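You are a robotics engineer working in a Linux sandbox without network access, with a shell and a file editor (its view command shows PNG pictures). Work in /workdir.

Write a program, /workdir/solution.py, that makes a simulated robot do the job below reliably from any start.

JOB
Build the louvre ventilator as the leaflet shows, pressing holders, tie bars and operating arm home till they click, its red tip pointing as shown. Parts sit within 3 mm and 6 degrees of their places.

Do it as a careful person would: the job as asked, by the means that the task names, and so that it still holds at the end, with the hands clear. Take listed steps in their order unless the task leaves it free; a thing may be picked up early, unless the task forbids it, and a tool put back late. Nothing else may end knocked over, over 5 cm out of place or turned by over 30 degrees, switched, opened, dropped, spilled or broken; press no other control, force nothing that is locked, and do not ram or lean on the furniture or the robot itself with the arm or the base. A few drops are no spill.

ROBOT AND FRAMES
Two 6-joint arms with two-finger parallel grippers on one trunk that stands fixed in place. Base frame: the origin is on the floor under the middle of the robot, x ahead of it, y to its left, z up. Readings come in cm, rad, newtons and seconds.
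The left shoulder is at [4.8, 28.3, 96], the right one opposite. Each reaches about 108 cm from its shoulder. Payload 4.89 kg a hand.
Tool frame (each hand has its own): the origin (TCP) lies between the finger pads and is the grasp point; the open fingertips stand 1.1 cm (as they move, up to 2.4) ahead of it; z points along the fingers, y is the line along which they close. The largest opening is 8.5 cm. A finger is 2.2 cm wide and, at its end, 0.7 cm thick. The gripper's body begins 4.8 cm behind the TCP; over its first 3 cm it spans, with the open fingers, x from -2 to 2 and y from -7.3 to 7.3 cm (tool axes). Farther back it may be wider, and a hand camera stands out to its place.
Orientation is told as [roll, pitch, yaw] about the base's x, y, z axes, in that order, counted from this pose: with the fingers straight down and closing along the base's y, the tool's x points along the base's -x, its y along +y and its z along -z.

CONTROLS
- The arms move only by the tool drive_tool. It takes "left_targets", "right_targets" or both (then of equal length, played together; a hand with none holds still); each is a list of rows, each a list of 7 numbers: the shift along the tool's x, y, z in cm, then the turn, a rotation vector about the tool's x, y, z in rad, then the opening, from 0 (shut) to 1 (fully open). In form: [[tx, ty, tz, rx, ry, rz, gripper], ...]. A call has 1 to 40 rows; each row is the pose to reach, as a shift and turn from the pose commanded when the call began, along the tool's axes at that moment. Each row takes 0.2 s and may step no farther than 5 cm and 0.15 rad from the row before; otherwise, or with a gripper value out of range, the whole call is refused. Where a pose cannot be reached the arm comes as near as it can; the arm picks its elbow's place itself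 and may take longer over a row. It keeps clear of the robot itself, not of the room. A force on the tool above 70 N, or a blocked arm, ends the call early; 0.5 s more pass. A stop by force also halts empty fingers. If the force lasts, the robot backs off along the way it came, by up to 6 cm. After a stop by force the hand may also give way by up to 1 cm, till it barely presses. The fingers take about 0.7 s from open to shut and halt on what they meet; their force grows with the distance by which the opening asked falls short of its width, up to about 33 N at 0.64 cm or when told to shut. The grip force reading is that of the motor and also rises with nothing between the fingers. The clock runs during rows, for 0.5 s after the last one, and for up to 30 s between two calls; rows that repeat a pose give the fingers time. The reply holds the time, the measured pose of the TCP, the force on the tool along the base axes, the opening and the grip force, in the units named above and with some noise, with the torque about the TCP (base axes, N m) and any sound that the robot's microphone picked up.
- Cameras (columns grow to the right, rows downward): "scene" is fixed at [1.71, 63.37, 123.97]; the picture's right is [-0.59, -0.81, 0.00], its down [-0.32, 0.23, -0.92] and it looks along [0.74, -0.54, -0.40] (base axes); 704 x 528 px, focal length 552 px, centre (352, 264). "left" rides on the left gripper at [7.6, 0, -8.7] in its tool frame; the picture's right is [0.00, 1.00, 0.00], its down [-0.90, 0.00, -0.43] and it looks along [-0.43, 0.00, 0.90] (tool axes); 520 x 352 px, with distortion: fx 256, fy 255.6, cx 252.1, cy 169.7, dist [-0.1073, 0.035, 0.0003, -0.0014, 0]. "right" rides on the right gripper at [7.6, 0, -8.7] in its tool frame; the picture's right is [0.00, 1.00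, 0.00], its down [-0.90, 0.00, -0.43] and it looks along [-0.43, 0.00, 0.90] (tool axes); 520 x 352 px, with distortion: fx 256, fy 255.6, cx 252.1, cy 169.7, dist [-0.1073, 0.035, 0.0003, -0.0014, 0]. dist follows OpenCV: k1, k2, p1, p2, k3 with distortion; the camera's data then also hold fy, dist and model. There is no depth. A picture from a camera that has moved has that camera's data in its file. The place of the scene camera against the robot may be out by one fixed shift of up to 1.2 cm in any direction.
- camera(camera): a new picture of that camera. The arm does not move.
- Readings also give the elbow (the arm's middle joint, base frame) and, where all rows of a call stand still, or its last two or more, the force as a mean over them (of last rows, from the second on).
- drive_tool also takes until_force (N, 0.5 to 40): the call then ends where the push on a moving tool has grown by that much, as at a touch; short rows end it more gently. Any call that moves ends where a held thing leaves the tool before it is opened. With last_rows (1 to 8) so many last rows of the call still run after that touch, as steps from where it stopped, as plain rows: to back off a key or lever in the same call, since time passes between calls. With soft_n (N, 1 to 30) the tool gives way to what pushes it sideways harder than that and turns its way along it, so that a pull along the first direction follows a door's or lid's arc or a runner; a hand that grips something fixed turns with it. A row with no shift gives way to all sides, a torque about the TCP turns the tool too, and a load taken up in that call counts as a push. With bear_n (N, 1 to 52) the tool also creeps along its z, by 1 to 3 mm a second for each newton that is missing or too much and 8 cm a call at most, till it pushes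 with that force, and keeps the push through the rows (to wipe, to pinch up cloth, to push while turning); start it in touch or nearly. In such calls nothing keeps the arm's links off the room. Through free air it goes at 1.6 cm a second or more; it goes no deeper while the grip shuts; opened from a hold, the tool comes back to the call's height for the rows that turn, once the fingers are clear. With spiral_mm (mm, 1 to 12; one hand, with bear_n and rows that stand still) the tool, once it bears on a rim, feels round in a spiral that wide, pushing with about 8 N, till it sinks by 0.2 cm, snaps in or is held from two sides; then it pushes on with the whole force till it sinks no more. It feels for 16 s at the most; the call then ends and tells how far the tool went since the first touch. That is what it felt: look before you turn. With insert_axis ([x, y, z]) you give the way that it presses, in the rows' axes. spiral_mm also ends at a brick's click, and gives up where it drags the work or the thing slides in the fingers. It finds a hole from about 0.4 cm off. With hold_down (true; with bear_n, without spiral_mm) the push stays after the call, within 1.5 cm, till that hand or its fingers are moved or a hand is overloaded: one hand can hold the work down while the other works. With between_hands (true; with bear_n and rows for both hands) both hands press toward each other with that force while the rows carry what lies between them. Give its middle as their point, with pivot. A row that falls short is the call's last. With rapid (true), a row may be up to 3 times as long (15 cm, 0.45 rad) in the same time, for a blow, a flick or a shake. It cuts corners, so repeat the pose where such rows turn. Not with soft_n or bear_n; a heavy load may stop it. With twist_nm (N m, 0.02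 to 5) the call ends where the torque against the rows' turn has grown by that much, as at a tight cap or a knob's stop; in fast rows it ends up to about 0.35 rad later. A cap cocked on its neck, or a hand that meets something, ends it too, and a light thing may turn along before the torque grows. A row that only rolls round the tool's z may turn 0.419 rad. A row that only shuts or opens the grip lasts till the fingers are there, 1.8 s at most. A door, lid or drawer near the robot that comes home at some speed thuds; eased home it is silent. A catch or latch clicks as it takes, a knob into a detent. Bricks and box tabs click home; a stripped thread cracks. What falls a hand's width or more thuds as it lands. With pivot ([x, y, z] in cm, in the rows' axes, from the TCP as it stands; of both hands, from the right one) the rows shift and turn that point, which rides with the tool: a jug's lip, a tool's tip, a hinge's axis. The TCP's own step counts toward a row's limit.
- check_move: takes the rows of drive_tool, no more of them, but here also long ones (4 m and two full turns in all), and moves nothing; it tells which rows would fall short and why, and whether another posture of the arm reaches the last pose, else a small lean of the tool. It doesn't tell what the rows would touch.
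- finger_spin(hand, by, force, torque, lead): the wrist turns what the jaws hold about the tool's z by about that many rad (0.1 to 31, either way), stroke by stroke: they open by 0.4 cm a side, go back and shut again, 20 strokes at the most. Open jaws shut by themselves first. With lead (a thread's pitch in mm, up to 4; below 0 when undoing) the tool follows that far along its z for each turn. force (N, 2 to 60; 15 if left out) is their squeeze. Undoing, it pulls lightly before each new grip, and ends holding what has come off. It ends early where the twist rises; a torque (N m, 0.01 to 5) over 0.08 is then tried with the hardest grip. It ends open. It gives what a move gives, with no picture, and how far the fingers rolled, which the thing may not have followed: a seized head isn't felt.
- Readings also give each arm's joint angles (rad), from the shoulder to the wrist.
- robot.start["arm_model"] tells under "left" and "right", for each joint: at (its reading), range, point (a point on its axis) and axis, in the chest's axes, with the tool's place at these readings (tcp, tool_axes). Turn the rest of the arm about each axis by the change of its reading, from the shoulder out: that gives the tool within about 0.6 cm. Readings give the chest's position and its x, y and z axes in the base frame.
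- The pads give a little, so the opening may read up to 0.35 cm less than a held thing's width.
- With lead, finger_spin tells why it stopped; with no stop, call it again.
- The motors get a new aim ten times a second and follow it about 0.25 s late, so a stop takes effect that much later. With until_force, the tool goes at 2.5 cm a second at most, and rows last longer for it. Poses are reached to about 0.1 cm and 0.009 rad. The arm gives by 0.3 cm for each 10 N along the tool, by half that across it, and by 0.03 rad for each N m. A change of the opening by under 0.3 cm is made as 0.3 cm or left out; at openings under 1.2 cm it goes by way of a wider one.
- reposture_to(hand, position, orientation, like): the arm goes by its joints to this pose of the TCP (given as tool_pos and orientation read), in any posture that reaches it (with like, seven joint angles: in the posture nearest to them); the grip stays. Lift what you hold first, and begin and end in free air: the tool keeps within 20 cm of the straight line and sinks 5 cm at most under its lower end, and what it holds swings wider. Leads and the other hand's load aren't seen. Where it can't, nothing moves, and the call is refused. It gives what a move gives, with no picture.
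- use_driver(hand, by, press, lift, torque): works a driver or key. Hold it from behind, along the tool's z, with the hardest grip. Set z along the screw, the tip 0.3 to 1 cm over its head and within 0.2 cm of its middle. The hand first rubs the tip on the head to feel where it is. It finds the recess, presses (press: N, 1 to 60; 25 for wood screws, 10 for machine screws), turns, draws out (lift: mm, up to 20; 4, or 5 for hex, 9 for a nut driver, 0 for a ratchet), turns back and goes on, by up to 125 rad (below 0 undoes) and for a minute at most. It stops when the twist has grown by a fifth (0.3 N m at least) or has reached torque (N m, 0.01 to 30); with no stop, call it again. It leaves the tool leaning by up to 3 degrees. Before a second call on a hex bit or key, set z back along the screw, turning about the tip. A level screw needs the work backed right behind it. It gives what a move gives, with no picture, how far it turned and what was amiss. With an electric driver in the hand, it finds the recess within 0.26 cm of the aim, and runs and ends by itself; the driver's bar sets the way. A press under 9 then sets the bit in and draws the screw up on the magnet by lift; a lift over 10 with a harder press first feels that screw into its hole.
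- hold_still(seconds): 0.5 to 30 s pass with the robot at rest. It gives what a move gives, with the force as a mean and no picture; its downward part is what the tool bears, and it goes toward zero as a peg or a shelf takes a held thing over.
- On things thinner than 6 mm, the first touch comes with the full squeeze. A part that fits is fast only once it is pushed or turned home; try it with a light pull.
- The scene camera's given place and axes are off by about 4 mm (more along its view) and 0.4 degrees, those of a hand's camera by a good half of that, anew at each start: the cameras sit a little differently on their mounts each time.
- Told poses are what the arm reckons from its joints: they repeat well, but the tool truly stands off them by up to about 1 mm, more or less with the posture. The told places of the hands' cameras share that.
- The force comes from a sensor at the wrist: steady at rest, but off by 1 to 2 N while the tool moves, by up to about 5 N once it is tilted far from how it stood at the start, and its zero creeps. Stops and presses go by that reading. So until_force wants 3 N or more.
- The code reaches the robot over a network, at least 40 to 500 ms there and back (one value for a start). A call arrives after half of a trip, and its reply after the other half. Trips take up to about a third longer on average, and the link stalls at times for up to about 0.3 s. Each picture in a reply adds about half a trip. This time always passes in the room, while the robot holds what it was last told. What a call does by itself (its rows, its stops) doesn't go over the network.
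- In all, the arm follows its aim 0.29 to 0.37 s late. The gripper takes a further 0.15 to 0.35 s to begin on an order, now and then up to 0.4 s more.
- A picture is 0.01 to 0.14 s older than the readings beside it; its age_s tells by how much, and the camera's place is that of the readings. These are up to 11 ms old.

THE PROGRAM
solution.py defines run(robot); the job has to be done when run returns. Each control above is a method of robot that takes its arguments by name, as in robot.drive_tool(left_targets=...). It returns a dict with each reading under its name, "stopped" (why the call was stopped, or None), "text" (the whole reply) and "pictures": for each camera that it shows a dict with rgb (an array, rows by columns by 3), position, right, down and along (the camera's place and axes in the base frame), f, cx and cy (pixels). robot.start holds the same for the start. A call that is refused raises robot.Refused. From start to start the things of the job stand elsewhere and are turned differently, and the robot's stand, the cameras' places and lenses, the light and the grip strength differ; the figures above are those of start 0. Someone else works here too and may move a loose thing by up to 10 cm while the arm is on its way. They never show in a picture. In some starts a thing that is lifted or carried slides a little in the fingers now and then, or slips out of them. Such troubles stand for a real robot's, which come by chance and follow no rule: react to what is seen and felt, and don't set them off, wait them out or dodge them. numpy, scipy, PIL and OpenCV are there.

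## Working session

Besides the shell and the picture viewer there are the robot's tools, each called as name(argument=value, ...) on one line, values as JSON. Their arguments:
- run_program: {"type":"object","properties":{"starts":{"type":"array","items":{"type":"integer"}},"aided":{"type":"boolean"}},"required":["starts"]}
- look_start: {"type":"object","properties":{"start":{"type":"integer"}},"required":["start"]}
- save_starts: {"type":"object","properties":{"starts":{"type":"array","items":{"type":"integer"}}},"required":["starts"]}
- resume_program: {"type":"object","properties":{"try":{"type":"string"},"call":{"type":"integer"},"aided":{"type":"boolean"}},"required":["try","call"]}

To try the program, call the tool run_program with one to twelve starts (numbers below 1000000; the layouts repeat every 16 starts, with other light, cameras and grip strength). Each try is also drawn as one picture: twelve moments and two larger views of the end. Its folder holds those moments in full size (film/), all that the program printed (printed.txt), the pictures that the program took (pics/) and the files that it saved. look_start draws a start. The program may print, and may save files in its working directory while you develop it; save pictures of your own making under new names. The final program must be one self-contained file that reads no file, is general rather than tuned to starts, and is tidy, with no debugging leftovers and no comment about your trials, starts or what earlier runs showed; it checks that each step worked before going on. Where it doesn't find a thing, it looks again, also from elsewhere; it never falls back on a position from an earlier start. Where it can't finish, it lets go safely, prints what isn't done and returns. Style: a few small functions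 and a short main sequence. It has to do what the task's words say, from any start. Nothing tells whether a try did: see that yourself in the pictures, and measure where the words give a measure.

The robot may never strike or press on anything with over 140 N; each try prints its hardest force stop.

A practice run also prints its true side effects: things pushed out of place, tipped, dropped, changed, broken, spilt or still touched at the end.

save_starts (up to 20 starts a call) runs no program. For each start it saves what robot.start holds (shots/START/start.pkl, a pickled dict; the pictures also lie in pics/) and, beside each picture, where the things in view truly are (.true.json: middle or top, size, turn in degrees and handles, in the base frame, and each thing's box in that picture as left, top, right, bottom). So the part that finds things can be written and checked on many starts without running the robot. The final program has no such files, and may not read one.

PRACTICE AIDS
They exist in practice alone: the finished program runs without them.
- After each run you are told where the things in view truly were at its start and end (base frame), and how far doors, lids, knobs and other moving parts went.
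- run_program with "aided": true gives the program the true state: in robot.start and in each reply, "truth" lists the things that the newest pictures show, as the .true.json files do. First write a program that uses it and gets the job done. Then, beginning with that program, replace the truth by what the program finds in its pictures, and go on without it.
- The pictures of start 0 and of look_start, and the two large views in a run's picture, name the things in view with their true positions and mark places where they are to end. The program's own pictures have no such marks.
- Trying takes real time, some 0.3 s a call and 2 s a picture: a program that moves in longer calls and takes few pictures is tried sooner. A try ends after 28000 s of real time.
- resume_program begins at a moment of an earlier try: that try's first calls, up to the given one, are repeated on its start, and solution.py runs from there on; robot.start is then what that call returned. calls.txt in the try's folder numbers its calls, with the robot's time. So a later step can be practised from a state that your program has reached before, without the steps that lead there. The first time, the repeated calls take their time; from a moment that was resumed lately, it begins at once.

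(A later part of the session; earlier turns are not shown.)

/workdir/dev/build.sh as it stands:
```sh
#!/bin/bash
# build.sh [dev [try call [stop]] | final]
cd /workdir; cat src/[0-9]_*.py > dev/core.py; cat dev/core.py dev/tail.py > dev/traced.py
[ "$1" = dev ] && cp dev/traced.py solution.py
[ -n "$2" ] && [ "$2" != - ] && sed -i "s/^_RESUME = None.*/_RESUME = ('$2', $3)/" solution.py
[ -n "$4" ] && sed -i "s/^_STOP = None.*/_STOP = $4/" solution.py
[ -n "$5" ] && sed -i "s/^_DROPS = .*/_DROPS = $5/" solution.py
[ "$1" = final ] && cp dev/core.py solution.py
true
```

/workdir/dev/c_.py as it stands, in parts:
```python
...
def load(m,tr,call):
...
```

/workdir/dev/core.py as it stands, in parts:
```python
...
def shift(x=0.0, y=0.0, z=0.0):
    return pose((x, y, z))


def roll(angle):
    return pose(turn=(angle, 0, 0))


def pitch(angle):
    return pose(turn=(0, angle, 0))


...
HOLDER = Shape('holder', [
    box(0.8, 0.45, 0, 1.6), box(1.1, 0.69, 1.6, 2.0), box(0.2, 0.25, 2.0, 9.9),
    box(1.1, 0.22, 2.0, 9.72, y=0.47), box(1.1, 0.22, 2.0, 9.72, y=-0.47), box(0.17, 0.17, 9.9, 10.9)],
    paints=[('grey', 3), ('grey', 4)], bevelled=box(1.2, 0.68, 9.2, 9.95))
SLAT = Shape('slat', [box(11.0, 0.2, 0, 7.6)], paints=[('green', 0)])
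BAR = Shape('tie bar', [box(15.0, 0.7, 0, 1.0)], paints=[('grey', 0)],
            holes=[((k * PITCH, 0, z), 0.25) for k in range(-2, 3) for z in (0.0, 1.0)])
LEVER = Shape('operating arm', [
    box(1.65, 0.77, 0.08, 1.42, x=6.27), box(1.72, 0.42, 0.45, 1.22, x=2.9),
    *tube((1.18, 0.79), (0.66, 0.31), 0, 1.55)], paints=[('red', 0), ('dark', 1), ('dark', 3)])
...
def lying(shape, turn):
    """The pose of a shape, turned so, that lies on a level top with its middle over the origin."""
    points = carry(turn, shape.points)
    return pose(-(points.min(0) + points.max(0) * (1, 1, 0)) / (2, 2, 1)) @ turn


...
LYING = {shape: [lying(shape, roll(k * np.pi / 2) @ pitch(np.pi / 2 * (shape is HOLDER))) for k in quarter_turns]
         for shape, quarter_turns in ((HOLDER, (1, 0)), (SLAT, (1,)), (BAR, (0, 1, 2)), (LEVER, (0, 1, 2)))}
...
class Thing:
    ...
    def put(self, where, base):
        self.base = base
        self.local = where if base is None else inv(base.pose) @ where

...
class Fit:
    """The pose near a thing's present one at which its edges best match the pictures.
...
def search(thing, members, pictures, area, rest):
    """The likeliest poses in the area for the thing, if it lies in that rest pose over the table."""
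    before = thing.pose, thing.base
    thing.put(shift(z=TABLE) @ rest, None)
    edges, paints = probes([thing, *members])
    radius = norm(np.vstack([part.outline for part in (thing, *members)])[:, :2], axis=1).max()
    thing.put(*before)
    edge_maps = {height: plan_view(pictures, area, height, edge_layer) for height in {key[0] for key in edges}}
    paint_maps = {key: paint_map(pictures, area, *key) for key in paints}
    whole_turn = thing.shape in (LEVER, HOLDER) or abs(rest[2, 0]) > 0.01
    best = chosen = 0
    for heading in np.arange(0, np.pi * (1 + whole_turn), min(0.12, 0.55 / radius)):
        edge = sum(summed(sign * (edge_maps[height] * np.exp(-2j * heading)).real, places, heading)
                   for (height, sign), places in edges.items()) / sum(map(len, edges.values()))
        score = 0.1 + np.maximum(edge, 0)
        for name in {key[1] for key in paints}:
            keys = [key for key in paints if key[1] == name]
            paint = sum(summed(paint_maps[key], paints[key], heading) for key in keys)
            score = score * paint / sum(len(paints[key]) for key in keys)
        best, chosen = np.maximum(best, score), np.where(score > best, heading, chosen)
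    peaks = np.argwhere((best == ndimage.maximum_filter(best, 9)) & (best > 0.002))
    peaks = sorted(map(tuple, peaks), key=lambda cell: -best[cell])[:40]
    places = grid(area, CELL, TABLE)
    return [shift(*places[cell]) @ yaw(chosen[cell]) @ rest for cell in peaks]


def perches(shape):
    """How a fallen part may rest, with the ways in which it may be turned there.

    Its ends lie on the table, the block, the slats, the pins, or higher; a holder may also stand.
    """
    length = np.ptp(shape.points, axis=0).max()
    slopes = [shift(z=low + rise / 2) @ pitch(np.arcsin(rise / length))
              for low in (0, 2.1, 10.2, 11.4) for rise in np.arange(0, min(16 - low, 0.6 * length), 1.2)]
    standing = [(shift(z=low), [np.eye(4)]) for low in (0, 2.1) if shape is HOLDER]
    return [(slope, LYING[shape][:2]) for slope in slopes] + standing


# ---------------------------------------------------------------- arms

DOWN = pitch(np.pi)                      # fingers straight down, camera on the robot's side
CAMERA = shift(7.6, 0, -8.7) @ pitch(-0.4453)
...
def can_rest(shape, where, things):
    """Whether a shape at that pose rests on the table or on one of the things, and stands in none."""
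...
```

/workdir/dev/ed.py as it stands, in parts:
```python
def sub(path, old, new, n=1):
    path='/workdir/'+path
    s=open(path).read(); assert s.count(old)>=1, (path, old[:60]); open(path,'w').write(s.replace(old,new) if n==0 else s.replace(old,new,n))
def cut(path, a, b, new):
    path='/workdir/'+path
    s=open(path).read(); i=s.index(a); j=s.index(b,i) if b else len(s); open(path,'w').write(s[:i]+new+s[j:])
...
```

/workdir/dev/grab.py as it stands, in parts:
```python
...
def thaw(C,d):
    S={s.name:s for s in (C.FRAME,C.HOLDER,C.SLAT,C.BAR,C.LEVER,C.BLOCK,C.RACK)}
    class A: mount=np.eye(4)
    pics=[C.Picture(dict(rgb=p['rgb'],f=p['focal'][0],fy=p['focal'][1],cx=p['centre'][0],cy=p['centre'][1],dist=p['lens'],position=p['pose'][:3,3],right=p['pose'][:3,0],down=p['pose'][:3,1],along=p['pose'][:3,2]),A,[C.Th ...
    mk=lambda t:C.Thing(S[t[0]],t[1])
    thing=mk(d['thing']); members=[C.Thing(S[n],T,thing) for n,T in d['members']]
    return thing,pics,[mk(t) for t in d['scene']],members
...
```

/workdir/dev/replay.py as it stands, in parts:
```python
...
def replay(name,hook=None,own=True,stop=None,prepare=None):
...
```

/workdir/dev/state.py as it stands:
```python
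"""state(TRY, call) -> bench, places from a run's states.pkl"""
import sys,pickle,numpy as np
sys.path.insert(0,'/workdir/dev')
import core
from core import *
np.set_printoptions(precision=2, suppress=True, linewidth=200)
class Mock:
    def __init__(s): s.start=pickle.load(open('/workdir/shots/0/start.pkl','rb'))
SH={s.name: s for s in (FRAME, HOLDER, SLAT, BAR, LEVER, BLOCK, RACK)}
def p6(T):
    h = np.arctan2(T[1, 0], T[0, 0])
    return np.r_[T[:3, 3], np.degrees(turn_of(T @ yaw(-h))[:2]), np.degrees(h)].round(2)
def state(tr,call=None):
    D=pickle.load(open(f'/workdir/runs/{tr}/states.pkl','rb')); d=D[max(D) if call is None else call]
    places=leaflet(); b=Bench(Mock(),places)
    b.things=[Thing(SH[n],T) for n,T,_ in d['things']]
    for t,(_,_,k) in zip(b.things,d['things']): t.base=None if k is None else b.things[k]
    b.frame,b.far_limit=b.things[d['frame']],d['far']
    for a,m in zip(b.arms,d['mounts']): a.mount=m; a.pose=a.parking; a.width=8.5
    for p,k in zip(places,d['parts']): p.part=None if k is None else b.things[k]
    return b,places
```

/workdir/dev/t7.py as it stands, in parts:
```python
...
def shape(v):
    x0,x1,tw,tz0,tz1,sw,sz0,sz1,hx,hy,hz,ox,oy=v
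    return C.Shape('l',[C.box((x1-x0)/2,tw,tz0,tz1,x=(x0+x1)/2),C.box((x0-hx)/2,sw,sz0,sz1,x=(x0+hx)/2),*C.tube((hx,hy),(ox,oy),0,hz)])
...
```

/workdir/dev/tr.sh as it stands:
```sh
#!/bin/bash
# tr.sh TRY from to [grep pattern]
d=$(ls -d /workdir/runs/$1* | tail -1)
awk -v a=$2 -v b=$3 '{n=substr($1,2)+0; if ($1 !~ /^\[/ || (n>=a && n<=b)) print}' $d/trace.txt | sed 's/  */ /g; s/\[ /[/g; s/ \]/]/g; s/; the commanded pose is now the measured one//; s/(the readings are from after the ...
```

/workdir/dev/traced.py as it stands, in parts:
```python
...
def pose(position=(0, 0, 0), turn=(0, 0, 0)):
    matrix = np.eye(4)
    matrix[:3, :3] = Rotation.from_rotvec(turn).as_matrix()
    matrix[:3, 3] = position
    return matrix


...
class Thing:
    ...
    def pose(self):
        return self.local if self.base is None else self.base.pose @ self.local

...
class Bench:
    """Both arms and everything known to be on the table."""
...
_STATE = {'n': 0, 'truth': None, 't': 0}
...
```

View /workdir/view/ends2_037.png

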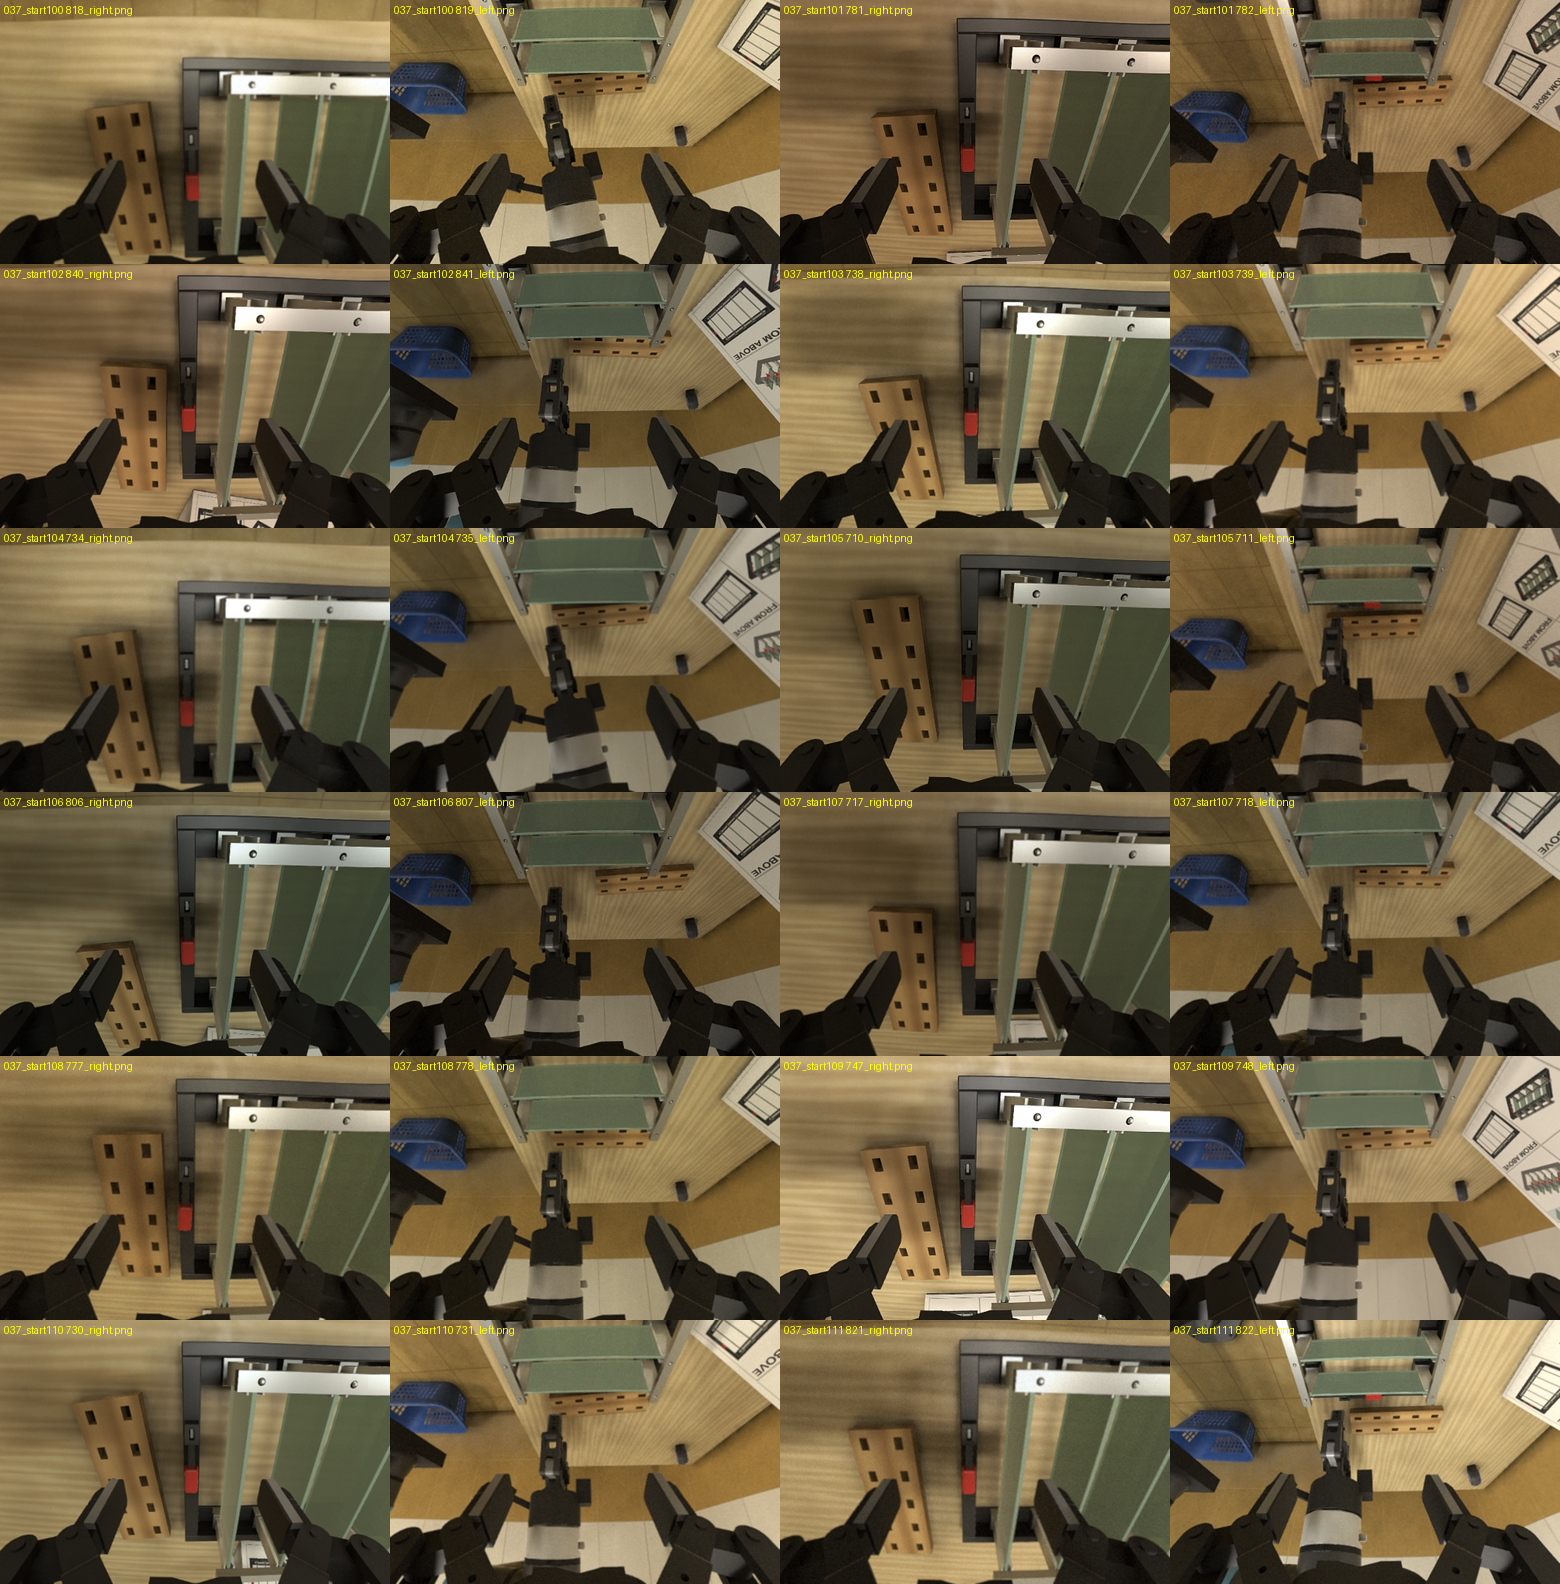

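```bash
cd /workdir && cp solution.py dev/final_v1.py && rm -rf dev/src_v3 && cp -r src dev/src_v3 && cat dev/tail.py && cat dev/grabloc.py dev/t10.py dev/ed.py
```

```text
# ================================================================ DEV TAIL
import pickle as _pickle, time as _time, traceback as _tb
np.set_printoptions(precision=2, suppress=True, linewidth=200)
_LOG = []
_STATE = {'n': 0, 'truth': None, 't': 0}
_HOOKS = []


def _log(*a):
    _LOG.append(f"[{_STATE['n']}] " + ' '.join(str(x) for x in a))


def _p6(T):
    h = np.arctan2(T[1, 0], T[0, 0])
    return np.r_[T[:3, 3], np.degrees(turn_of(T @ yaw(-h))[:2]), np.degrees(h)].round(2)


class _Recorder:
    def __init__(s, robot):
        s.robot, s.start, s.Refused, s.rec = robot, robot.start, robot.Refused, []

    def __getattr__(s, name):
        def call(**kw):
            r = getattr(s.robot, name)(**kw)
            _STATE['n'] += 1
            _STATE['t'] = r.get('t', _STATE['t'])
            if r.get('truth'):
                _STATE['truth'] = r['truth']
            lite = dict(r)
            lite['pictures'] = {k: {a: b for a, b in v.items() if a != 'rgb'} for k, v in (r.get('pictures') or {}).items()}
            s.rec.append((name, kw, lite))
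            if name != 'camera':
                for line in r['text'].splitlines():
                    if line.startswith('heard') or 'reach' in line or 'short' in line:
                        _log('   TEXT', line[:200])
            return r
        return call


def _wrap(owner, name, after):
    plain = getattr(owner, name) if not isinstance(owner, dict) else owner[name]

    def wrapped(*a, **k):
        t0 = _time.process_time()
        try:
            r = plain(*a, **k)
        except Trouble as e:
            _log('!!', name, type(e).__name__, e)
            raise
        after(r, _time.process_time() - t0, *a, **k)
        return r
    if isinstance(owner, dict):
        owner[name] = wrapped
    else:
        setattr(owner, name, wrapped)


_fit_init = Fit.__init__


def _fit(self, thing, pictures, scene, spread, members=(), axes=None):
    before = thing.pose
    _fit_init(self, thing, pictures, scene, spread, members, axes)
    tr = ''
    if _STATE['truth'] and thing.shape in (HOLDER, SLAT, BAR):
        mid = carry(self.pose, (0, 0, {HOLDER: 5.5, SLAT: 3.8, BAR: 0.5}[thing.shape]))
        near = [x for x in _STATE['truth'] if norm(x['centre'] - mid) < 2.2 and x['name'].endswith(thing.shape.name)]
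        tr = near and f"ERR {(mid - near[0]['centre']).round(2)} {near[0]['tilt']}" or ''
    if self.support > 0.5 or len(pictures) < 3 or thing.base: _log('   fit', thing.shape.name, f'p{len(self.views)}/{len(pictures)} n{self.count} s{self.support:.2f} w{self.weakest:.2f}',
         _p6(self.pose), 'd', np.r_[self.pose[:3, 3] - before[:3, 3], np.degrees(turn_of(self.pose @ inv(before)))].round(2), tr)
    for hook in _HOOKS:
        hook(self, thing, pictures, scene, members)


Fit.__init__ = _fit


def _drove(r, dt, arm, poses, *a, **k):
    _log('  drive', arm.name[0], _p6(arm.pose @ inv(DOWN)), 'miss', (arm.pose[:3, 3] - poses[-1][:3, 3]).round(2), 'F', arm.load[:3].round(1), arm.load[3:].round(2),
         f'w {arm.width:.2f}', arm.stopped or '')


_wrap(Arm, 'drive', _drove)
_G = globals()
_wrap(_G, 'choose', lambda r, dt, *a, **k: r and _log('choose', r and (r.arm.name, _p6(r.part.pose), 'hold', _p6(r.grasp.hold @ inv(DOWN)), round(r.flip, 1), *((r.first_arm.name, _p6(r.part.pose @ r.first_grasp.hold @ inv(DOWN))) if r.first_arm is not r.arm else ())), f'{dt:.1f}s'))
for _n in ('take', 'line_up', 'feel_in', 'push_down', 'set_down', 'nudge', 'straighten', 'pass_over', 'lay_aside', 'put_away', 'bring_in', 'press_home', 'is_seated', 'measure_hold', 'calibrate'):
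    if _n in _G:
        _wrap(_G, _n, lambda r, dt, *a, _n=_n, **k: _log(' ' + _n, r if isinstance(r, (bool, float, np.bool_)) else '', f'{dt:.1f}s'))
_wrap(_G, 'fill', lambda r, dt, bench, place, attempt: _log('FILLED', place.name, _p6(place.part.pose), f"t {_STATE['t']:.0f}"))
_wrap(Bench, 'locate', lambda r, dt, bench, thing, *a, **k: _log(' locate', thing.shape.name, r, _p6(thing.pose), f'{dt:.1f}s'))
_wrap(Bench, 'post_watcher', lambda r, dt, *a, **k: _log(' watcher', r, f'{dt:.1f}s'))
_wrap(Bench, 'seen_seated', lambda r, dt, bench, thing, *a, **k: _log(' seen_seated', r, _p6(thing.pose), f'{dt:.1f}s'))
_SHAPES = {s.name: s for s in (FRAME, HOLDER, SLAT, BAR, LEVER, BLOCK, RACK)}


def _dump(bench, places):
    ix = lambda t: None if t is None else bench.things.index(t)
    return dict(things=[(t.shape.name, t.local, ix(t.base)) for t in bench.things], frame=ix(bench.frame),
                mounts=[a.mount for a in bench.arms], parts=[ix(p.part) for p in places], far=bench.far_limit)


def _restore(bench, places, d):
    bench.things = [Thing(_SHAPES[n], T) for n, T, _ in d['things']]
    for t, (_, _, b) in zip(bench.things, d['things']):
        t.base = None if b is None else bench.things[b]
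    bench.frame, bench.far_limit = bench.things[d['frame']], d['far']
    for a, m in zip(bench.arms, d['mounts']):
        a.mount, a.opening = m, min(a.width, 8.5)
    for p, k in zip(places, d['parts']):
        p.part = None if k is None else bench.things[k]


_DUMPS = {}
_RESUME = None  # RESUME
_STOP = None  # STOP
_DROPS = []  # DROPS
_plain_fill, _plain_survey, _plain_install = fill, Bench.survey, install


def install(bench, plan, place):
    arm, part = plan.arm, plan.part
    if not _DROPS or _DROPS[0][0] != part.shape.name:
        return _plain_install(bench, plan, place)
    _, fraction, turn = _DROPS.pop(0)
    on_view = Thing(part.shape, JOINTS[part.shape].view @ place.target(bench.frame) @ yaw(plan.flip))
    way = bench.route(arm, arm.within_reach(lifted(tool_for(arm, on_view.pose), on_view)))
    bench.travel(arm, way[int(fraction * (len(way) - 1))])
    if turn:
        arm.drive([tool_for(arm, part.pose @ roll(np.radians(turn)))])
    _log('DROP', _p6(part.pose))
    arm.part = None
    part.put(part.pose, None)
    arm.set_opening(5.0)
    if turn:
        arm.drive([shift(z=5) @ pose(arm.pose[:3, 3]) @ DOWN])
    raise Moved(part, 'was dropped on purpose')


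def fill(bench, place, attempt):
    if not place.part and not attempt:
        _DUMPS[_STATE['n']] = _dump(bench, bench.places)
    if place.part or _STOP is not None and bench.places.index(place) >= _STOP:
        return
    _plain_fill(bench, place, attempt)


def _survey(bench):
    if _RESUME is None:
        return _plain_survey(bench)
    _STATE['n'] = _RESUME[1]
    _restore(bench, bench.places, _pickle.load(open(f'/workdir/runs/{_RESUME[0]}/states.pkl', 'rb'))[_RESUME[1]])
    while _DROPS and _DROPS[0][1] == 'flip':
        name = _DROPS.pop(0)[0]
        for t in bench.things:
            if t.shape.name == name and t.base is None:
                t.put(t.pose @ inv(LYING[t.shape][0]) @ LYING[t.shape][2], None)


Bench.survey = _survey
_plain_draw = draw_frame_nearer


def draw_frame_nearer(*a):
    if _RESUME is None:
        _plain_draw(*a)


_run = run


def run(robot):
    rec = _Recorder(robot)
    t0 = _time.time()
    try:
        _run(rec)
    except Exception:
        _log(_tb.format_exc())
        print(_tb.format_exc()[-700:])
    finally:
        print(f"calls {_STATE['n']} t {_STATE['t']:.0f} real {_time.time() - t0:.0f} cpu {_time.process_time():.0f}")
        open('trace.txt', 'w').write('\n'.join(_LOG) + '\n')
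        if type(robot).__name__ != 'Replay':
            start = dict(robot.start)
            start.pop('pictures', None)
            _pickle.dump((start, rec.rec), open('record.pkl', 'wb'))
            _pickle.dump(_DUMPS, open('states.pkl', 'wb'))
"""freezes the arguments of each astray search of some tries -> data/loc_TRY.pkl"""
from replay import *
for name in sys.argv[1:]:
    out=[]
    def prepare(m):
        plain=m.Bench.locate
        def locate(b,thing,pictures,area=m.WORK_AREA,astray=False):
            fz=lambda t:(t.shape.name,t.pose.copy())
            d=dict(run=name,call=m._STATE['n'],thing=fz(thing),members=[],area=area,truth=m._STATE['truth'],scene=[fz(t) for t in b.things if t is not thing],
                pics=[dict(rgb=p.rgb.astype(np.uint8),pose=p.pose,focal=p.focal,centre=p.centre,lens=p.lens,grippers=[(g.pose,round(2*g.shape.low[0,1],1)) for g in p.grippers]) for p in pictures])
            r=plain(b,thing,pictures,area,astray)
            if astray: out.append(dict(d,found=r,pose=thing.pose))
            return r
        m.Bench.locate=locate
    replay(name,None,True,None,prepare)
    pickle.dump(out,open(f'/workdir/dev/data/loc_{name}.pkl','wb')); print(name,[(d['call'],d['thing'][0],d['found']) for d in out])
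import pickle,sys,time,numpy as np
import core as C
from core import *
from grab import thaw
from state import p6,Mock
def painted(thing,pictures,scene):
    vals=[]
    for paint,index in thing.shape.paints:
        low,high=thing.shape.low[index],thing.shape.high[index]
        core=carry(thing.pose,(low+high)/2+np.linspace(-.45,.45,15)[:,None]*(high-low)*((high-low)>1.5))
        for p in pictures:
            s=p.shows(core,scene)
            if s.any(): vals+=list(sample(p.paint(paint),p.project(core[s])[None])[0])
    return np.mean(vals) if vals else 0
for name in sys.argv[1:]:
  for d in pickle.load(open(f'data/loc_{name}.pkl','rb')):
    if len(d['pics'])>3 and d['thing'][0]!='operating arm': continue
    thing,pics,scene,_=thaw(C,d); sh=thing.shape
    length=np.ptp(sh.points,axis=0).max(); out=[]; t0=time.process_time()
    spread=(2.5 if sh is BAR else 0.8,0.8,0.4,0.1,0.6/length,1.2/length)
    ways=LYING[sh][:2]
    rests=[(r@ways[0],ways) for r in perches(sh)]+[(shift(z=z),[np.eye(4)]) for z in (0,2.1) if sh is HOLDER]
    for rest,ways in rests:
        cands=search(thing,[],pics,d['area'],rest)
        free=((k,w) for k,w in enumerate(cands) if can_rest(sh,w,scene))
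        for (k,where),way in itertools.product(itertools.islice(free,6),ways):
            thing.put(where@inv(ways[0])@way,None)
            f=Fit(thing,pics,scene,spread,[],axes=where@inv(ways[0]))
            if f.count>40 and can_rest(sh,f.pose,scene):
                thing.put(f.pose,None); out.append((f.support,f.weakest,f.count,painted(thing,pics,scene),k,p6(f.pose)))
    print(name,d['call'],sh.name,round(time.process_time()-t0))
    seen=[]
    for o in sorted(out,key=lambda o:-o[0]):
        if all(norm(o[5][:3]-s)>2 for s in seen):
            seen.append(o[5][:3]); print('   s%.2f w%.2f n%d paint%.2f k%d'%o[:5],o[5])
            if len(seen)>3: break
def sub(path, old, new, n=1):
    path='/workdir/'+path
    s=open(path).read(); assert s.count(old)>=1, (path, old[:60]); open(path,'w').write(s.replace(old,new) if n==0 else s.replace(old,new,n))
def cut(path, a, b, new):
    path='/workdir/'+path
    s=open(path).read(); i=s.index(a); j=s.index(b,i) if b else len(s); open(path,'w').write(s[:i]+new+s[j:])
S,V,A,B,W,T='src/1_shapes.py','src/2_vision.py','src/3_arms.py','src/4_bench.py','src/5_work.py','dev/tail.py'
```

```bash
cd /workdir && cat runs/036_start41/printed.txt | head -20; ls runs/036_start41 runs/036_start41/pics | head -30; ls dev dev/data; nproc; free -g | head -2
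```

```text
Trouble: the slat was dropped on purpose.
Trouble: cannot find the slat.
Trouble: cannot find the slat.
Trouble: cannot find the slat.
Trouble: cannot find the slat.
Trouble: cannot find the slat.
Trouble: cannot find the slat.
Stopped: it does not work. Not done: slat 1, slat 2, slat 3, slat 4, slat 5, far tie bar, near tie bar, operating arm
calls 570 t 1546 real 1332 cpu 852
runs/036_start41:
calls.txt
film
film.png
pics
printed.txt
record.pkl
solution.py
states.pkl
trace.txt

runs/036_start41/pics:
369_left.json
369_left.png
372_left.json
372_left.png
374_left.json
374_left.png
376_left.json
376_left.png
379_left.json
379_left.png
388_left.json
388_left.png
390_left.json
390_left.png
392_left.json
392_left.png
395_left.json
395_left.png
dev:
__pycache__
a_.py
b_.py
barser.py
base.py
build.sh
c_.py
calL0.pkl
chroma.py
core.py
core_old.py
data
ed.py
ends.py
ends2.py
final_v1.py
fit_frame.py
fit_frame2.py
fit_frame3.py
fit_more.py
fit_rest.py
fit_slat.py
frame0.pkl
frame1.pkl
frame2.pkl
frame3.pkl
frames.pkl
geo.py
grab.py
grabloc.py
held.py
mock.py
moves.py
pics.py
pr.sh
replay.py
series.py
show.py
src_v1
src_v2
src_v3
state.py
survey.py
t1.py
t10.py
t2.py
t3.py
t4.py
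t5.py
t6.py
t7.py
t8.py
t9.py
tail.py
tools.py
tr.sh
traced.py

dev/data:
fits015.pkl
fits019.pkl
lay0.pkl
lay1.pkl
lay10.pkl
lay11.pkl
lay12.pkl
lay13.pkl
lay14.pkl
lay15.pkl
lay2.pkl
lay3.pkl
lay4.pkl
lay5.pkl
lay6.pkl
lay7.pkl
lay8.pkl
lay9.pkl
loc_028.pkl
loc_030.pkl
loc_033.pkl
s1.pkl
s13.pkl
s15.pkl
s3.pkl
s6.pkl
s7.pkl
s9.pkl
2
               total        used        free      shared  buff/cache   available
Mem:               3           0           3           0           0           3
```

```bash
cd /workdir && dev/tr.sh 036_start41 324 400 'FILLED|!!|locate|TEXT|DROP|choose|seen_seated|take' 220; cat dev/pics.py dev/grab.py dev/replay.py | head -120
```

```text
[331] choose ('left', array([69.64, 43.16, 74.8 , 0. , 0. , 6.09]), 'hold', array([0. , 0. , 6.6, 0. , 0. , 0.]), 0.0) 0.3s
[338] take 0.1s
[339] DROP [70.44 39.85 86.97 -0.1 -0.12 5.39]
[340] TEXT heard: thud
[340] !! fill Moved the slat was dropped on purpose
[346] seen_seated False [70.44 39.85 86.97 -0.1 -0.12 5.39] 0.2s
[346] locate slat False [70.44 39.85 86.97 -0.1 -0.12 5.39] 19.8s
[362] locate slat False [70.44 39.85 86.97 -0.1 -0.12 5.39] 62.9s
[378] locate slat False [70.44 39.85 86.97 -0.1 -0.12 5.39] 62.7s
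[384] seen_seated False [70.44 39.85 86.97 -0.1 -0.12 5.39] 0.2s
[384] locate slat False [70.44 39.85 86.97 -0.1 -0.12 5.39] 19.1s
[400] locate slat False [70.44 39.85 86.97 -0.1 -0.12 5.39] 62.3s
"""pics.py TRY call[,call…] [scale] [x0,y0,x1,y1]: the program's pictures of those calls, side by side -> view/a.png"""
import pickle,glob,sys,os,cv2,numpy as np
from show import montage
f=glob.glob(f'/workdir/runs/{sys.argv[1]}')[-1]
s,rec=pickle.load(open(f+'/record.pkl','rb'))
files=[x for x in sorted(glob.glob(f+'/pics/*.png'),key=lambda x:int(os.path.basename(x).split('_')[0])) if not os.path.basename(x).startswith('000')]
calls=[k+1 for k,r in enumerate(rec) if r[0]=='camera']; files=dict(zip(calls,files[len(files)-len(calls):]))
sc=float((sys.argv+[1])[3]); ims=[]
for c in map(int,sys.argv[2].split(',')):
    im=cv2.imread(files[c])[::-1,::-1]
    if len(sys.argv)>4: x0,y0,x1,y1=map(int,sys.argv[4].split(',')); im=im[y0:y1,x0:x1]
    im=cv2.resize(np.clip(im*(190/np.percentile(im,95)),0,255).astype(np.uint8),None,fx=sc,fy=sc,interpolation=cv2.INTER_CUBIC); cv2.putText(im,str(c),(3,14),0,.5,(0,255,255)); ims.append(im)
n=max(1,1400//ims[0].shape[1]); ims+=[0*ims[0]]*(-len(ims)%n if len(ims)>n else 0)
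cv2.imwrite('/workdir/view/a.png',np.vstack([np.hstack(ims[i:i+n]) for i in range(0,len(ims),n)]))
"""collects frozen copies of the fits of a try: grab(name, shapes) -> list of dict(call, thing, pictures, scene, members, fit pose)"""
from replay import *
import copy
def grab(name,shapes,own=True):
    out=[]
    def hook(m,fit,thing,pictures,scene,members):
        if thing.shape.name in shapes and len(pictures)<=4:
            fz=lambda t:(t.shape.name,t.pose.copy())
            out.append(dict(run=name,call=m._STATE['n'],thing=fz(thing),pose=fit.pose,support=fit.support,axes=fit.start,free=fit.free,spread=fit.spread,
                held=thing.base is not None and not hasattr(thing.base,'shape'),members=[fz(t) for t in members],
                scene=[fz(t) for t in scene if t is not thing and t not in members],truth=m._STATE['truth'],
                pics=[dict(rgb=p.rgb.astype(np.uint8),pose=p.pose,focal=p.focal,centre=p.centre,lens=p.lens,grippers=[(g.pose,round(2*g.shape.low[0,1],1)) for g in p.grippers]) for p in pictures]))
    replay(name,hook,own); return out
def thaw(C,d):
    S={s.name:s for s in (C.FRAME,C.HOLDER,C.SLAT,C.BAR,C.LEVER,C.BLOCK,C.RACK)}
    class A: mount=np.eye(4)
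    pics=[C.Picture(dict(rgb=p['rgb'],f=p['focal'][0],fy=p['focal'][1],cx=p['centre'][0],cy=p['centre'][1],dist=p['lens'],position=p['pose'][:3,3],right=p['pose'][:3,0],down=p['pose'][:3,1],along=p['pose'][:3,2]),A,[C.Thing(C.gripper_shape(w),T) for T,w in p['grippers']]) for p in d['pics']]
    mk=lambda t:C.Thing(S[t[0]],t[1])
    thing=mk(d['thing']); members=[C.Thing(S[n],T,thing) for n,T in d['members']]
    return thing,pics,[mk(t) for t in d['scene']],members
if __name__=='__main__':
    pickle.dump(grab(sys.argv[1],('holder','slat','tie bar','operating arm')),open(f'/workdir/dev/data/fits{sys.argv[1]}.pkl','wb'))
"""replay.py TRY: runs the try's own solution.py (or traced.py) against its recorded replies"""
import pickle,glob,sys,os,re,cv2,numpy as np,importlib.util
class Done(BaseException): pass
class Replay:
    replay=True
    class Refused(Exception): pass
    def __init__(s,folder,stop=None):
        s.start,s.rec=pickle.load(open(folder+'/record.pkl','rb')); s.k=0; s.stop=stop
        s.files=[f for f in sorted(glob.glob(folder+'/pics/*.png'),key=lambda f:int(os.path.basename(f).split('_')[0])) if not os.path.basename(f).startswith('000')]
        n=sum(r[0]=='camera' for r in s.rec); s.files=s.files[len(s.files)-n:]; s.p=0
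    def __getattr__(s,name):
        def call(**kw):
            if s.k>=len(s.rec) or s.k==s.stop: raise Done
            n,k,r=s.rec[s.k]; s.k+=1
            if n!=name: print('DESYNC',s.k,n,name); raise Done
            r=dict(r)
            if name=='camera':
                r['pictures']={c:dict(v,rgb=cv2.imread(s.files[s.p])[...,::-1].copy()) for c,v in r['pictures'].items()}; s.p+=1
            return r
        return call
def folder(name): return glob.glob(f'/workdir/runs/{name}*')[-1]
def module(path):
    spec=importlib.util.spec_from_file_location('sol',path); m=importlib.util.module_from_spec(spec); spec.loader.exec_module(m); return m
def replay(name,hook=None,own=True,stop=None,prepare=None):
    f=folder(name); m=module(f+'/solution.py' if own else '/workdir/dev/traced.py')
    if not own: m._RESUME=module(f+'/solution.py')._RESUME
    if hook: m._HOOKS.append(lambda *a: hook(m,*a))
    if prepare: prepare(m)
    os.chdir('/tmp')
    try: m.run(Replay(f,None if stop is None else stop-(m._RESUME[1] if getattr(m,"_RESUME",0) else 0)))
    except Done: pass
    return m
def draw(pic,things,scene=(),scale=2,around=None,half=(110,80)):
    rgb=pic.rgb*(170/np.percentile(pic.rgb,92))
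    im=cv2.resize(np.clip(rgb,0,255).astype(np.uint8),None,fx=scale,fy=scale,interpolation=cv2.INTER_CUBIC)
    for t in things:
        X=t.outline; v=pic.shows(X,{*things,*scene})
        for a in pic.project(X[v]): cv2.circle(im,tuple(np.round((a+.5)*scale-.5).astype(int).tolist()),1,(0,255,0),-1)
    if around is not None:
        c=np.clip(pic.project(np.array([around]))[0],half,(520-half[0],352-half[1])).astype(int)
        im=im[(c[1]-half[1])*scale:(c[1]+half[1])*scale,(c[0]-half[0])*scale:(c[0]+half[0])*scale]
    return im[::-1,::-1].copy()
if __name__=='__main__':
    # replay.py TRY shape call[,call..] [scale]: draws the last fit of that shape at these calls
    from show import montage
    calls=list(map(int,sys.argv[3].split(','))); scale=int(sys.argv[4]) if len(sys.argv)>4 else 3; ims={}
    def hook(m,fit,thing,pictures,scene,members):
        if m._STATE['n'] in calls and thing.shape.name.startswith(sys.argv[2]):
            old=thing.local; thing.put(fit.pose,thing.base)
            ims[m._STATE['n']]=[draw(p,[thing,*members],scene,scale,thing.middle if scale>1 else None,(330//scale,240//scale)) for p in pictures][:4]
            thing.local=old
    replay(sys.argv[1],hook,stop=max(calls))
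    montage([i for v in ims.values() for i in v],2,1,'/workdir/view/a.png')
```

```bash
cd /workdir/dev && cat > grabloc.py <<'E'
"""grabloc.py TRY...: freezes the arguments of the first astray search of some tries -> data/loc_TRY.pkl"""
from replay import *
for name in sys.argv[1:]:
    out=[]
    def prepare(m):
        plain=m.Bench.locate
        def locate(b,thing,pictures,area=m.WORK_AREA,astray=False):
            fz=lambda t:(t.shape.name,t.pose.copy())
            if not astray: return plain(b,thing,pictures,area,astray)
            out.append(dict(run=name,call=m._STATE['n'],thing=fz(thing),members=[],area=area,truth=m._STATE['truth'],scene=[fz(t) for t in b.things if t is not thing],
                pics=[dict(rgb=p.rgb.astype(np.uint8),pose=p.pose,focal=p.focal,centre=p.centre,lens=p.lens,grippers=[(g.pose,round(2*g.shape.low[0,1],1)) for g in p.grippers]) for p in pictures]))
            raise Done
        m.Bench.locate=locate
    replay(name,None,True,None,prepare)
    pickle.dump(out,open(f'/workdir/dev/data/loc_{name}.pkl','wb')); print(name,[(d['call'],d['thing'][0]) for d in out])
    for d in out: print([(t['centre'].round(1) if hasattr(t['centre'],'round') else t['centre'],t.get('tilt')) for t in d['truth'] or [] if t['name'].endswith(d['thing'][0])])
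E
python grabloc.py 036_start41; python pics.py 036_start41 342,344,346 1.3
```

```text
Trouble: the slat was dropped on purpose.
calls 346 t 681 real 2 cpu 2
036_start41 [(346, 'slat')]
[([71.4, 39.9, 80.8], 0), ([70.0, 39.1, 78.6], 0), ([70.5, 35.1, 78.6], 0), ([70.9, 31.2, 78.6], 0), ([71.3, 27.2, 78.6], 0)]Traceback (most recent call last):
  File "/workdir/dev/pics.py", line 10, in <module>
    im=cv2.imread(files[c])[::-1,::-1]
                  ~~~~~^^^
KeyError: 342
```

View /workdir/view/a.png

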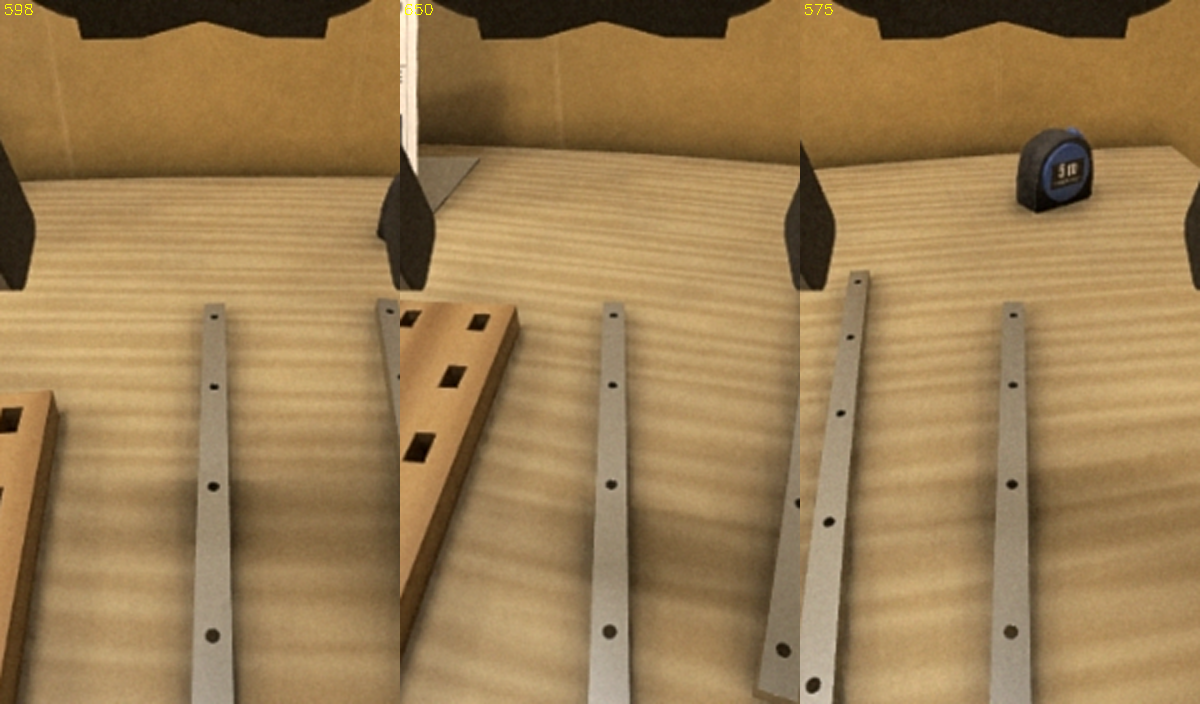

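```bash
cd /workdir/dev && cat > locpics.py <<'E'
import pickle,sys,cv2,numpy as np
ims=[]
for name in sys.argv[1:]:
    d=pickle.load(open(f'data/loc_{name}.pkl','rb'))[0]
    row=[np.clip(p['rgb'][::-1,::-1,::-1]*(190/np.percentile(p['rgb'],95)),0,255).astype(np.uint8) for p in d['pics'][:3]]
    row=np.ascontiguousarray(np.hstack(row)); cv2.putText(row,name,(3,14),0,.5,(0,255,255)); ims.append(row)
cv2.imwrite('/workdir/view/b.png',np.vstack(ims))
E
python locpics.py 036_start41
```

```text
(no output)
```

View /workdir/view/b.png

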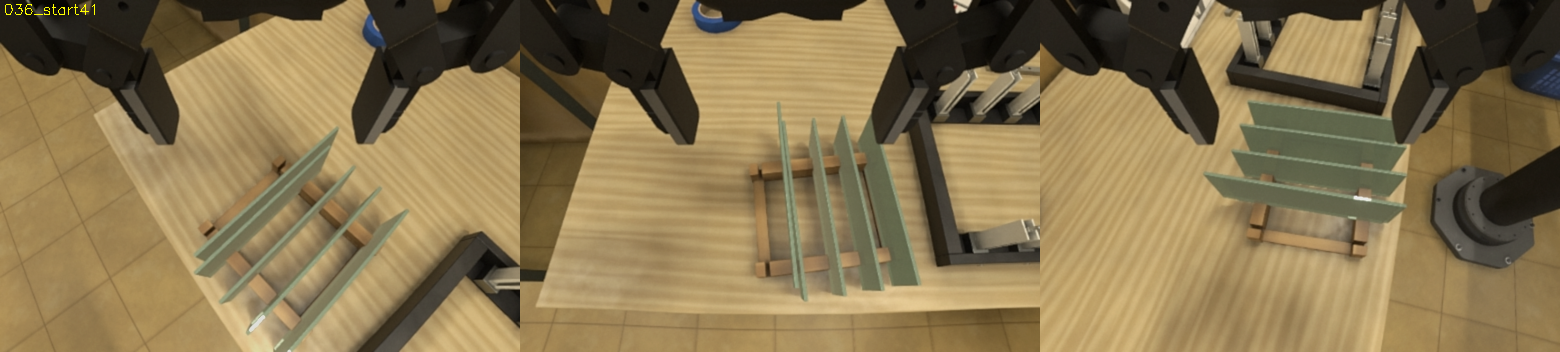

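```bash
cd /workdir/dev && python - <<'E'
from ed import *
cut(V,'def perches(shape):','', '''def perches(shape):
    """How a fallen part may rest, with the ways in which it may be turned there.

    Its ends lie on the table, the block, the slats, the pins, or higher. A holder may also stand,
    and a slat may lean on something, with its edge on the table, the rack or the frame.
    """
    length = np.ptp(shape.points, axis=0).max()
    slopes = [shift(z=low + rise / 2) @ pitch(np.arcsin(rise / length))
              for low in (0, 2.1, 10.2, 11.4) for rise in np.arange(0, min(16 - low, 0.6 * length), 1.2)]
    standing = [(shift(z=low), [np.eye(4)]) for low in (0, 2.1) if shape is HOLDER]
    leaning = [(shift(z=low), [lying(shape, roll(angle))])
               for low in (2.9, 0, 3.55) for angle in np.linspace(0, np.pi / 2, 9) if shape is SLAT]
    return leaning + [(slope, LYING[shape][:2]) for slope in slopes] + standing

''')
sub(V,"whole_turn = thing.shape in (LEVER, HOLDER) or abs(rest[2, 0]) > 0.01","whole_turn = thing.shape in (LEVER, HOLDER) or np.abs(rest[2, :3]).max() < 0.9999")
E
./build.sh; cat > t11.py <<'E'
import pickle,sys,time,numpy as np
import core as C
from core import *
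from grab import thaw
from state import p6
np.set_printoptions(precision=2,suppress=True,linewidth=200)
for name in sys.argv[1:]:
  for d in pickle.load(open(f'data/loc_{name}.pkl','rb')):
    thing,pics,scene,_=thaw(C,d); sh=thing.shape
    length=np.ptp(sh.points,axis=0).max(); out=[]; t0=time.process_time()
    spread=(2.5 if sh is BAR else 0.8,0.8,0.4,0.1,0.6/length,1.2/length)
    for j,(rest,ways) in enumerate(perches(sh)):
        cands=search(thing,[],pics,d['area'],rest@ways[0])
        free=((k,w@inv(ways[0])) for k,w in enumerate(cands) if can_rest(sh,w,scene))
        for (k,where),way in itertools.product(itertools.islice(free,6),ways):
            thing.put(where@way,None)
            f=Fit(thing,pics,scene,spread,[],axes=where)
            if f.count>40:
                thing.put(f.pose,None); out.append((f.support,f.weakest,f.count,can_rest(sh,f.pose,scene),j,k,thing.middle,f.pose[:3,0],f.pose[:3,2]))
    print(name,d['call'],sh.name,round(time.process_time()-t0))
    known=[t.middle for t in scene if t.shape is sh]
    print('  truth',[np.round(t['centre'],1) for t in d['truth'] or [] if t['name'].endswith(sh.name) and all(norm(k-t['centre'])>.6 for k in known)])
    seen=[]
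    for o in sorted(out,key=lambda o:-o[0]):
        if all(norm(o[6]-s)>.6 for s in seen):
            seen.append(o[6]); print('   s%.2f w%.2f n%d rests %d perch %d k%d'%o[:6],*o[6:])
            if len(seen)>4: break
E
python t11.py 036_start41
```

```text
036_start41 346 slat 47
  truth [array([71.4, 39.9, 80.8])]
   s0.78 w0.61 n190 rests 1 perch 0 k0 [71.34 39.98 80.8 ] [ 1.    0.09 -0.  ] [0.   0.01 1.  ]
   s0.55 w0.45 n108 rests 1 perch 17 k10 [68.07 23.2  74.07] [ 1.   -0.01 -0.  ] [-0.01 -1.    0.02]
   s0.55 w0.32 n141 rests 1 perch 3 k4 [70.19 29.52 80.39] [-0.99 -0.1  -0.  ] [-0.06  0.53  0.84]
   s0.54 w0.28 n203 rests 1 perch 4 k2 [70.53 37.55 79.62] [0.99 0.1  0.01] [ 0.06 -0.6   0.8 ]
   s0.53 w0.32 n234 rests 1 perch 20 k0 [70.75 41.29 81.06] [1.   0.09 0.  ] [ 0.03 -0.35  0.94]
```

```bash
cd /workdir/dev && cat c_.py | head -40; cat state.py | head -40; time python c_.py > /tmp/c_before.txt; tail -20 /tmp/c_before.txt | cut -c1-220
```

```text
import state as S, core, core_old, pickle, time, numpy as np
from state import p6
def load(m,tr,call):
    d=pickle.load(open(f'/workdir/runs/{tr}/states.pkl','rb'))[call]
    SH={s.name:s for s in (m.FRAME,m.HOLDER,m.SLAT,m.BAR,m.LEVER,m.BLOCK,m.RACK)}
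    places=m.leaflet(); b=m.Bench(S.Mock(),places)
    b.things=[m.Thing(SH[n],T) for n,T,_ in d['things']]
    for t,(_,_,k) in zip(b.things,d['things']): t.base=None if k is None else b.things[k]
    b.frame,b.far_limit=b.things[d['frame']],d['far']
    for p,k in zip(places,d['parts']): p.part=None if k is None else b.things[k]
    return b,places
same=diff=0; T=[0,0]
for tr in ('027_start33','026_start21','026_start22','026_start23','026_start25','026_start31'):
    for call in sorted(pickle.load(open(f'/workdir/runs/{tr}/states.pkl','rb'))):
        out=[]
        for i,m in enumerate((core_old,core)):
            b,places=load(m,tr,call); place=next(p for p in places if not p.part); t0=time.process_time()
            p=m.choose(b,[t for t in b.things if t.shape is place.shape and t.base is not b.frame],place.target(b.frame)); T[i]+=time.process_time()-t0
            out.append(p and (p.arm.name,b.things.index(p.part),p.grasp.hold.round(3).tolist(),p.flip))
        if out[0]==out[1]: same+=1
        else: diff+=1; print(tr,call,out)
print(same,diff,T)
"""state(TRY, call) -> bench, places from a run's states.pkl"""
import sys,pickle,numpy as np
sys.path.insert(0,'/workdir/dev')
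import core
from core import *
np.set_printoptions(precision=2, suppress=True, linewidth=200)
class Mock:
    def __init__(s): s.start=pickle.load(open('/workdir/shots/0/start.pkl','rb'))
SH={s.name: s for s in (FRAME, HOLDER, SLAT, BAR, LEVER, BLOCK, RACK)}
def p6(T):
    h = np.arctan2(T[1, 0], T[0, 0])
    return np.r_[T[:3, 3], np.degrees(turn_of(T @ yaw(-h))[:2]), np.degrees(h)].round(2)
def state(tr,call=None):
    D=pickle.load(open(f'/workdir/runs/{tr}/states.pkl','rb')); d=D[max(D) if call is None else call]
    places=leaflet(); b=Bench(Mock(),places)
    b.things=[Thing(SH[n],T) for n,T,_ in d['things']]
    for t,(_,_,k) in zip(b.things,d['things']): t.base=None if k is None else b.things[k]
    b.frame,b.far_limit=b.things[d['frame']],d['far']
    for a,m in zip(b.arms,d['mounts']): a.mount=m; a.pose=a.parking; a.width=8.5
    for p,k in zip(places,d['parts']): p.part=None if k is None else b.things[k]
    return b,places
026_start25 575 [('right', 19, [[0.978, -0.0, 0.208, -3.63], [-0.0, -1.0, -0.0, 0.0], [0.208, 0.0, -0.978, 3.055], [0.0, 0.0, 0.0, 1.0]], 3.141592653589793), ('right', 19, [[-0.978, 0.0, 0.208, -3.63], [0.0, 1.0, 0.0, 0.
107 1 [13.277528956000012, 11.504217597999974]
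real	0m26.067s
user	0m25.699s
sys	0m0.112s
```

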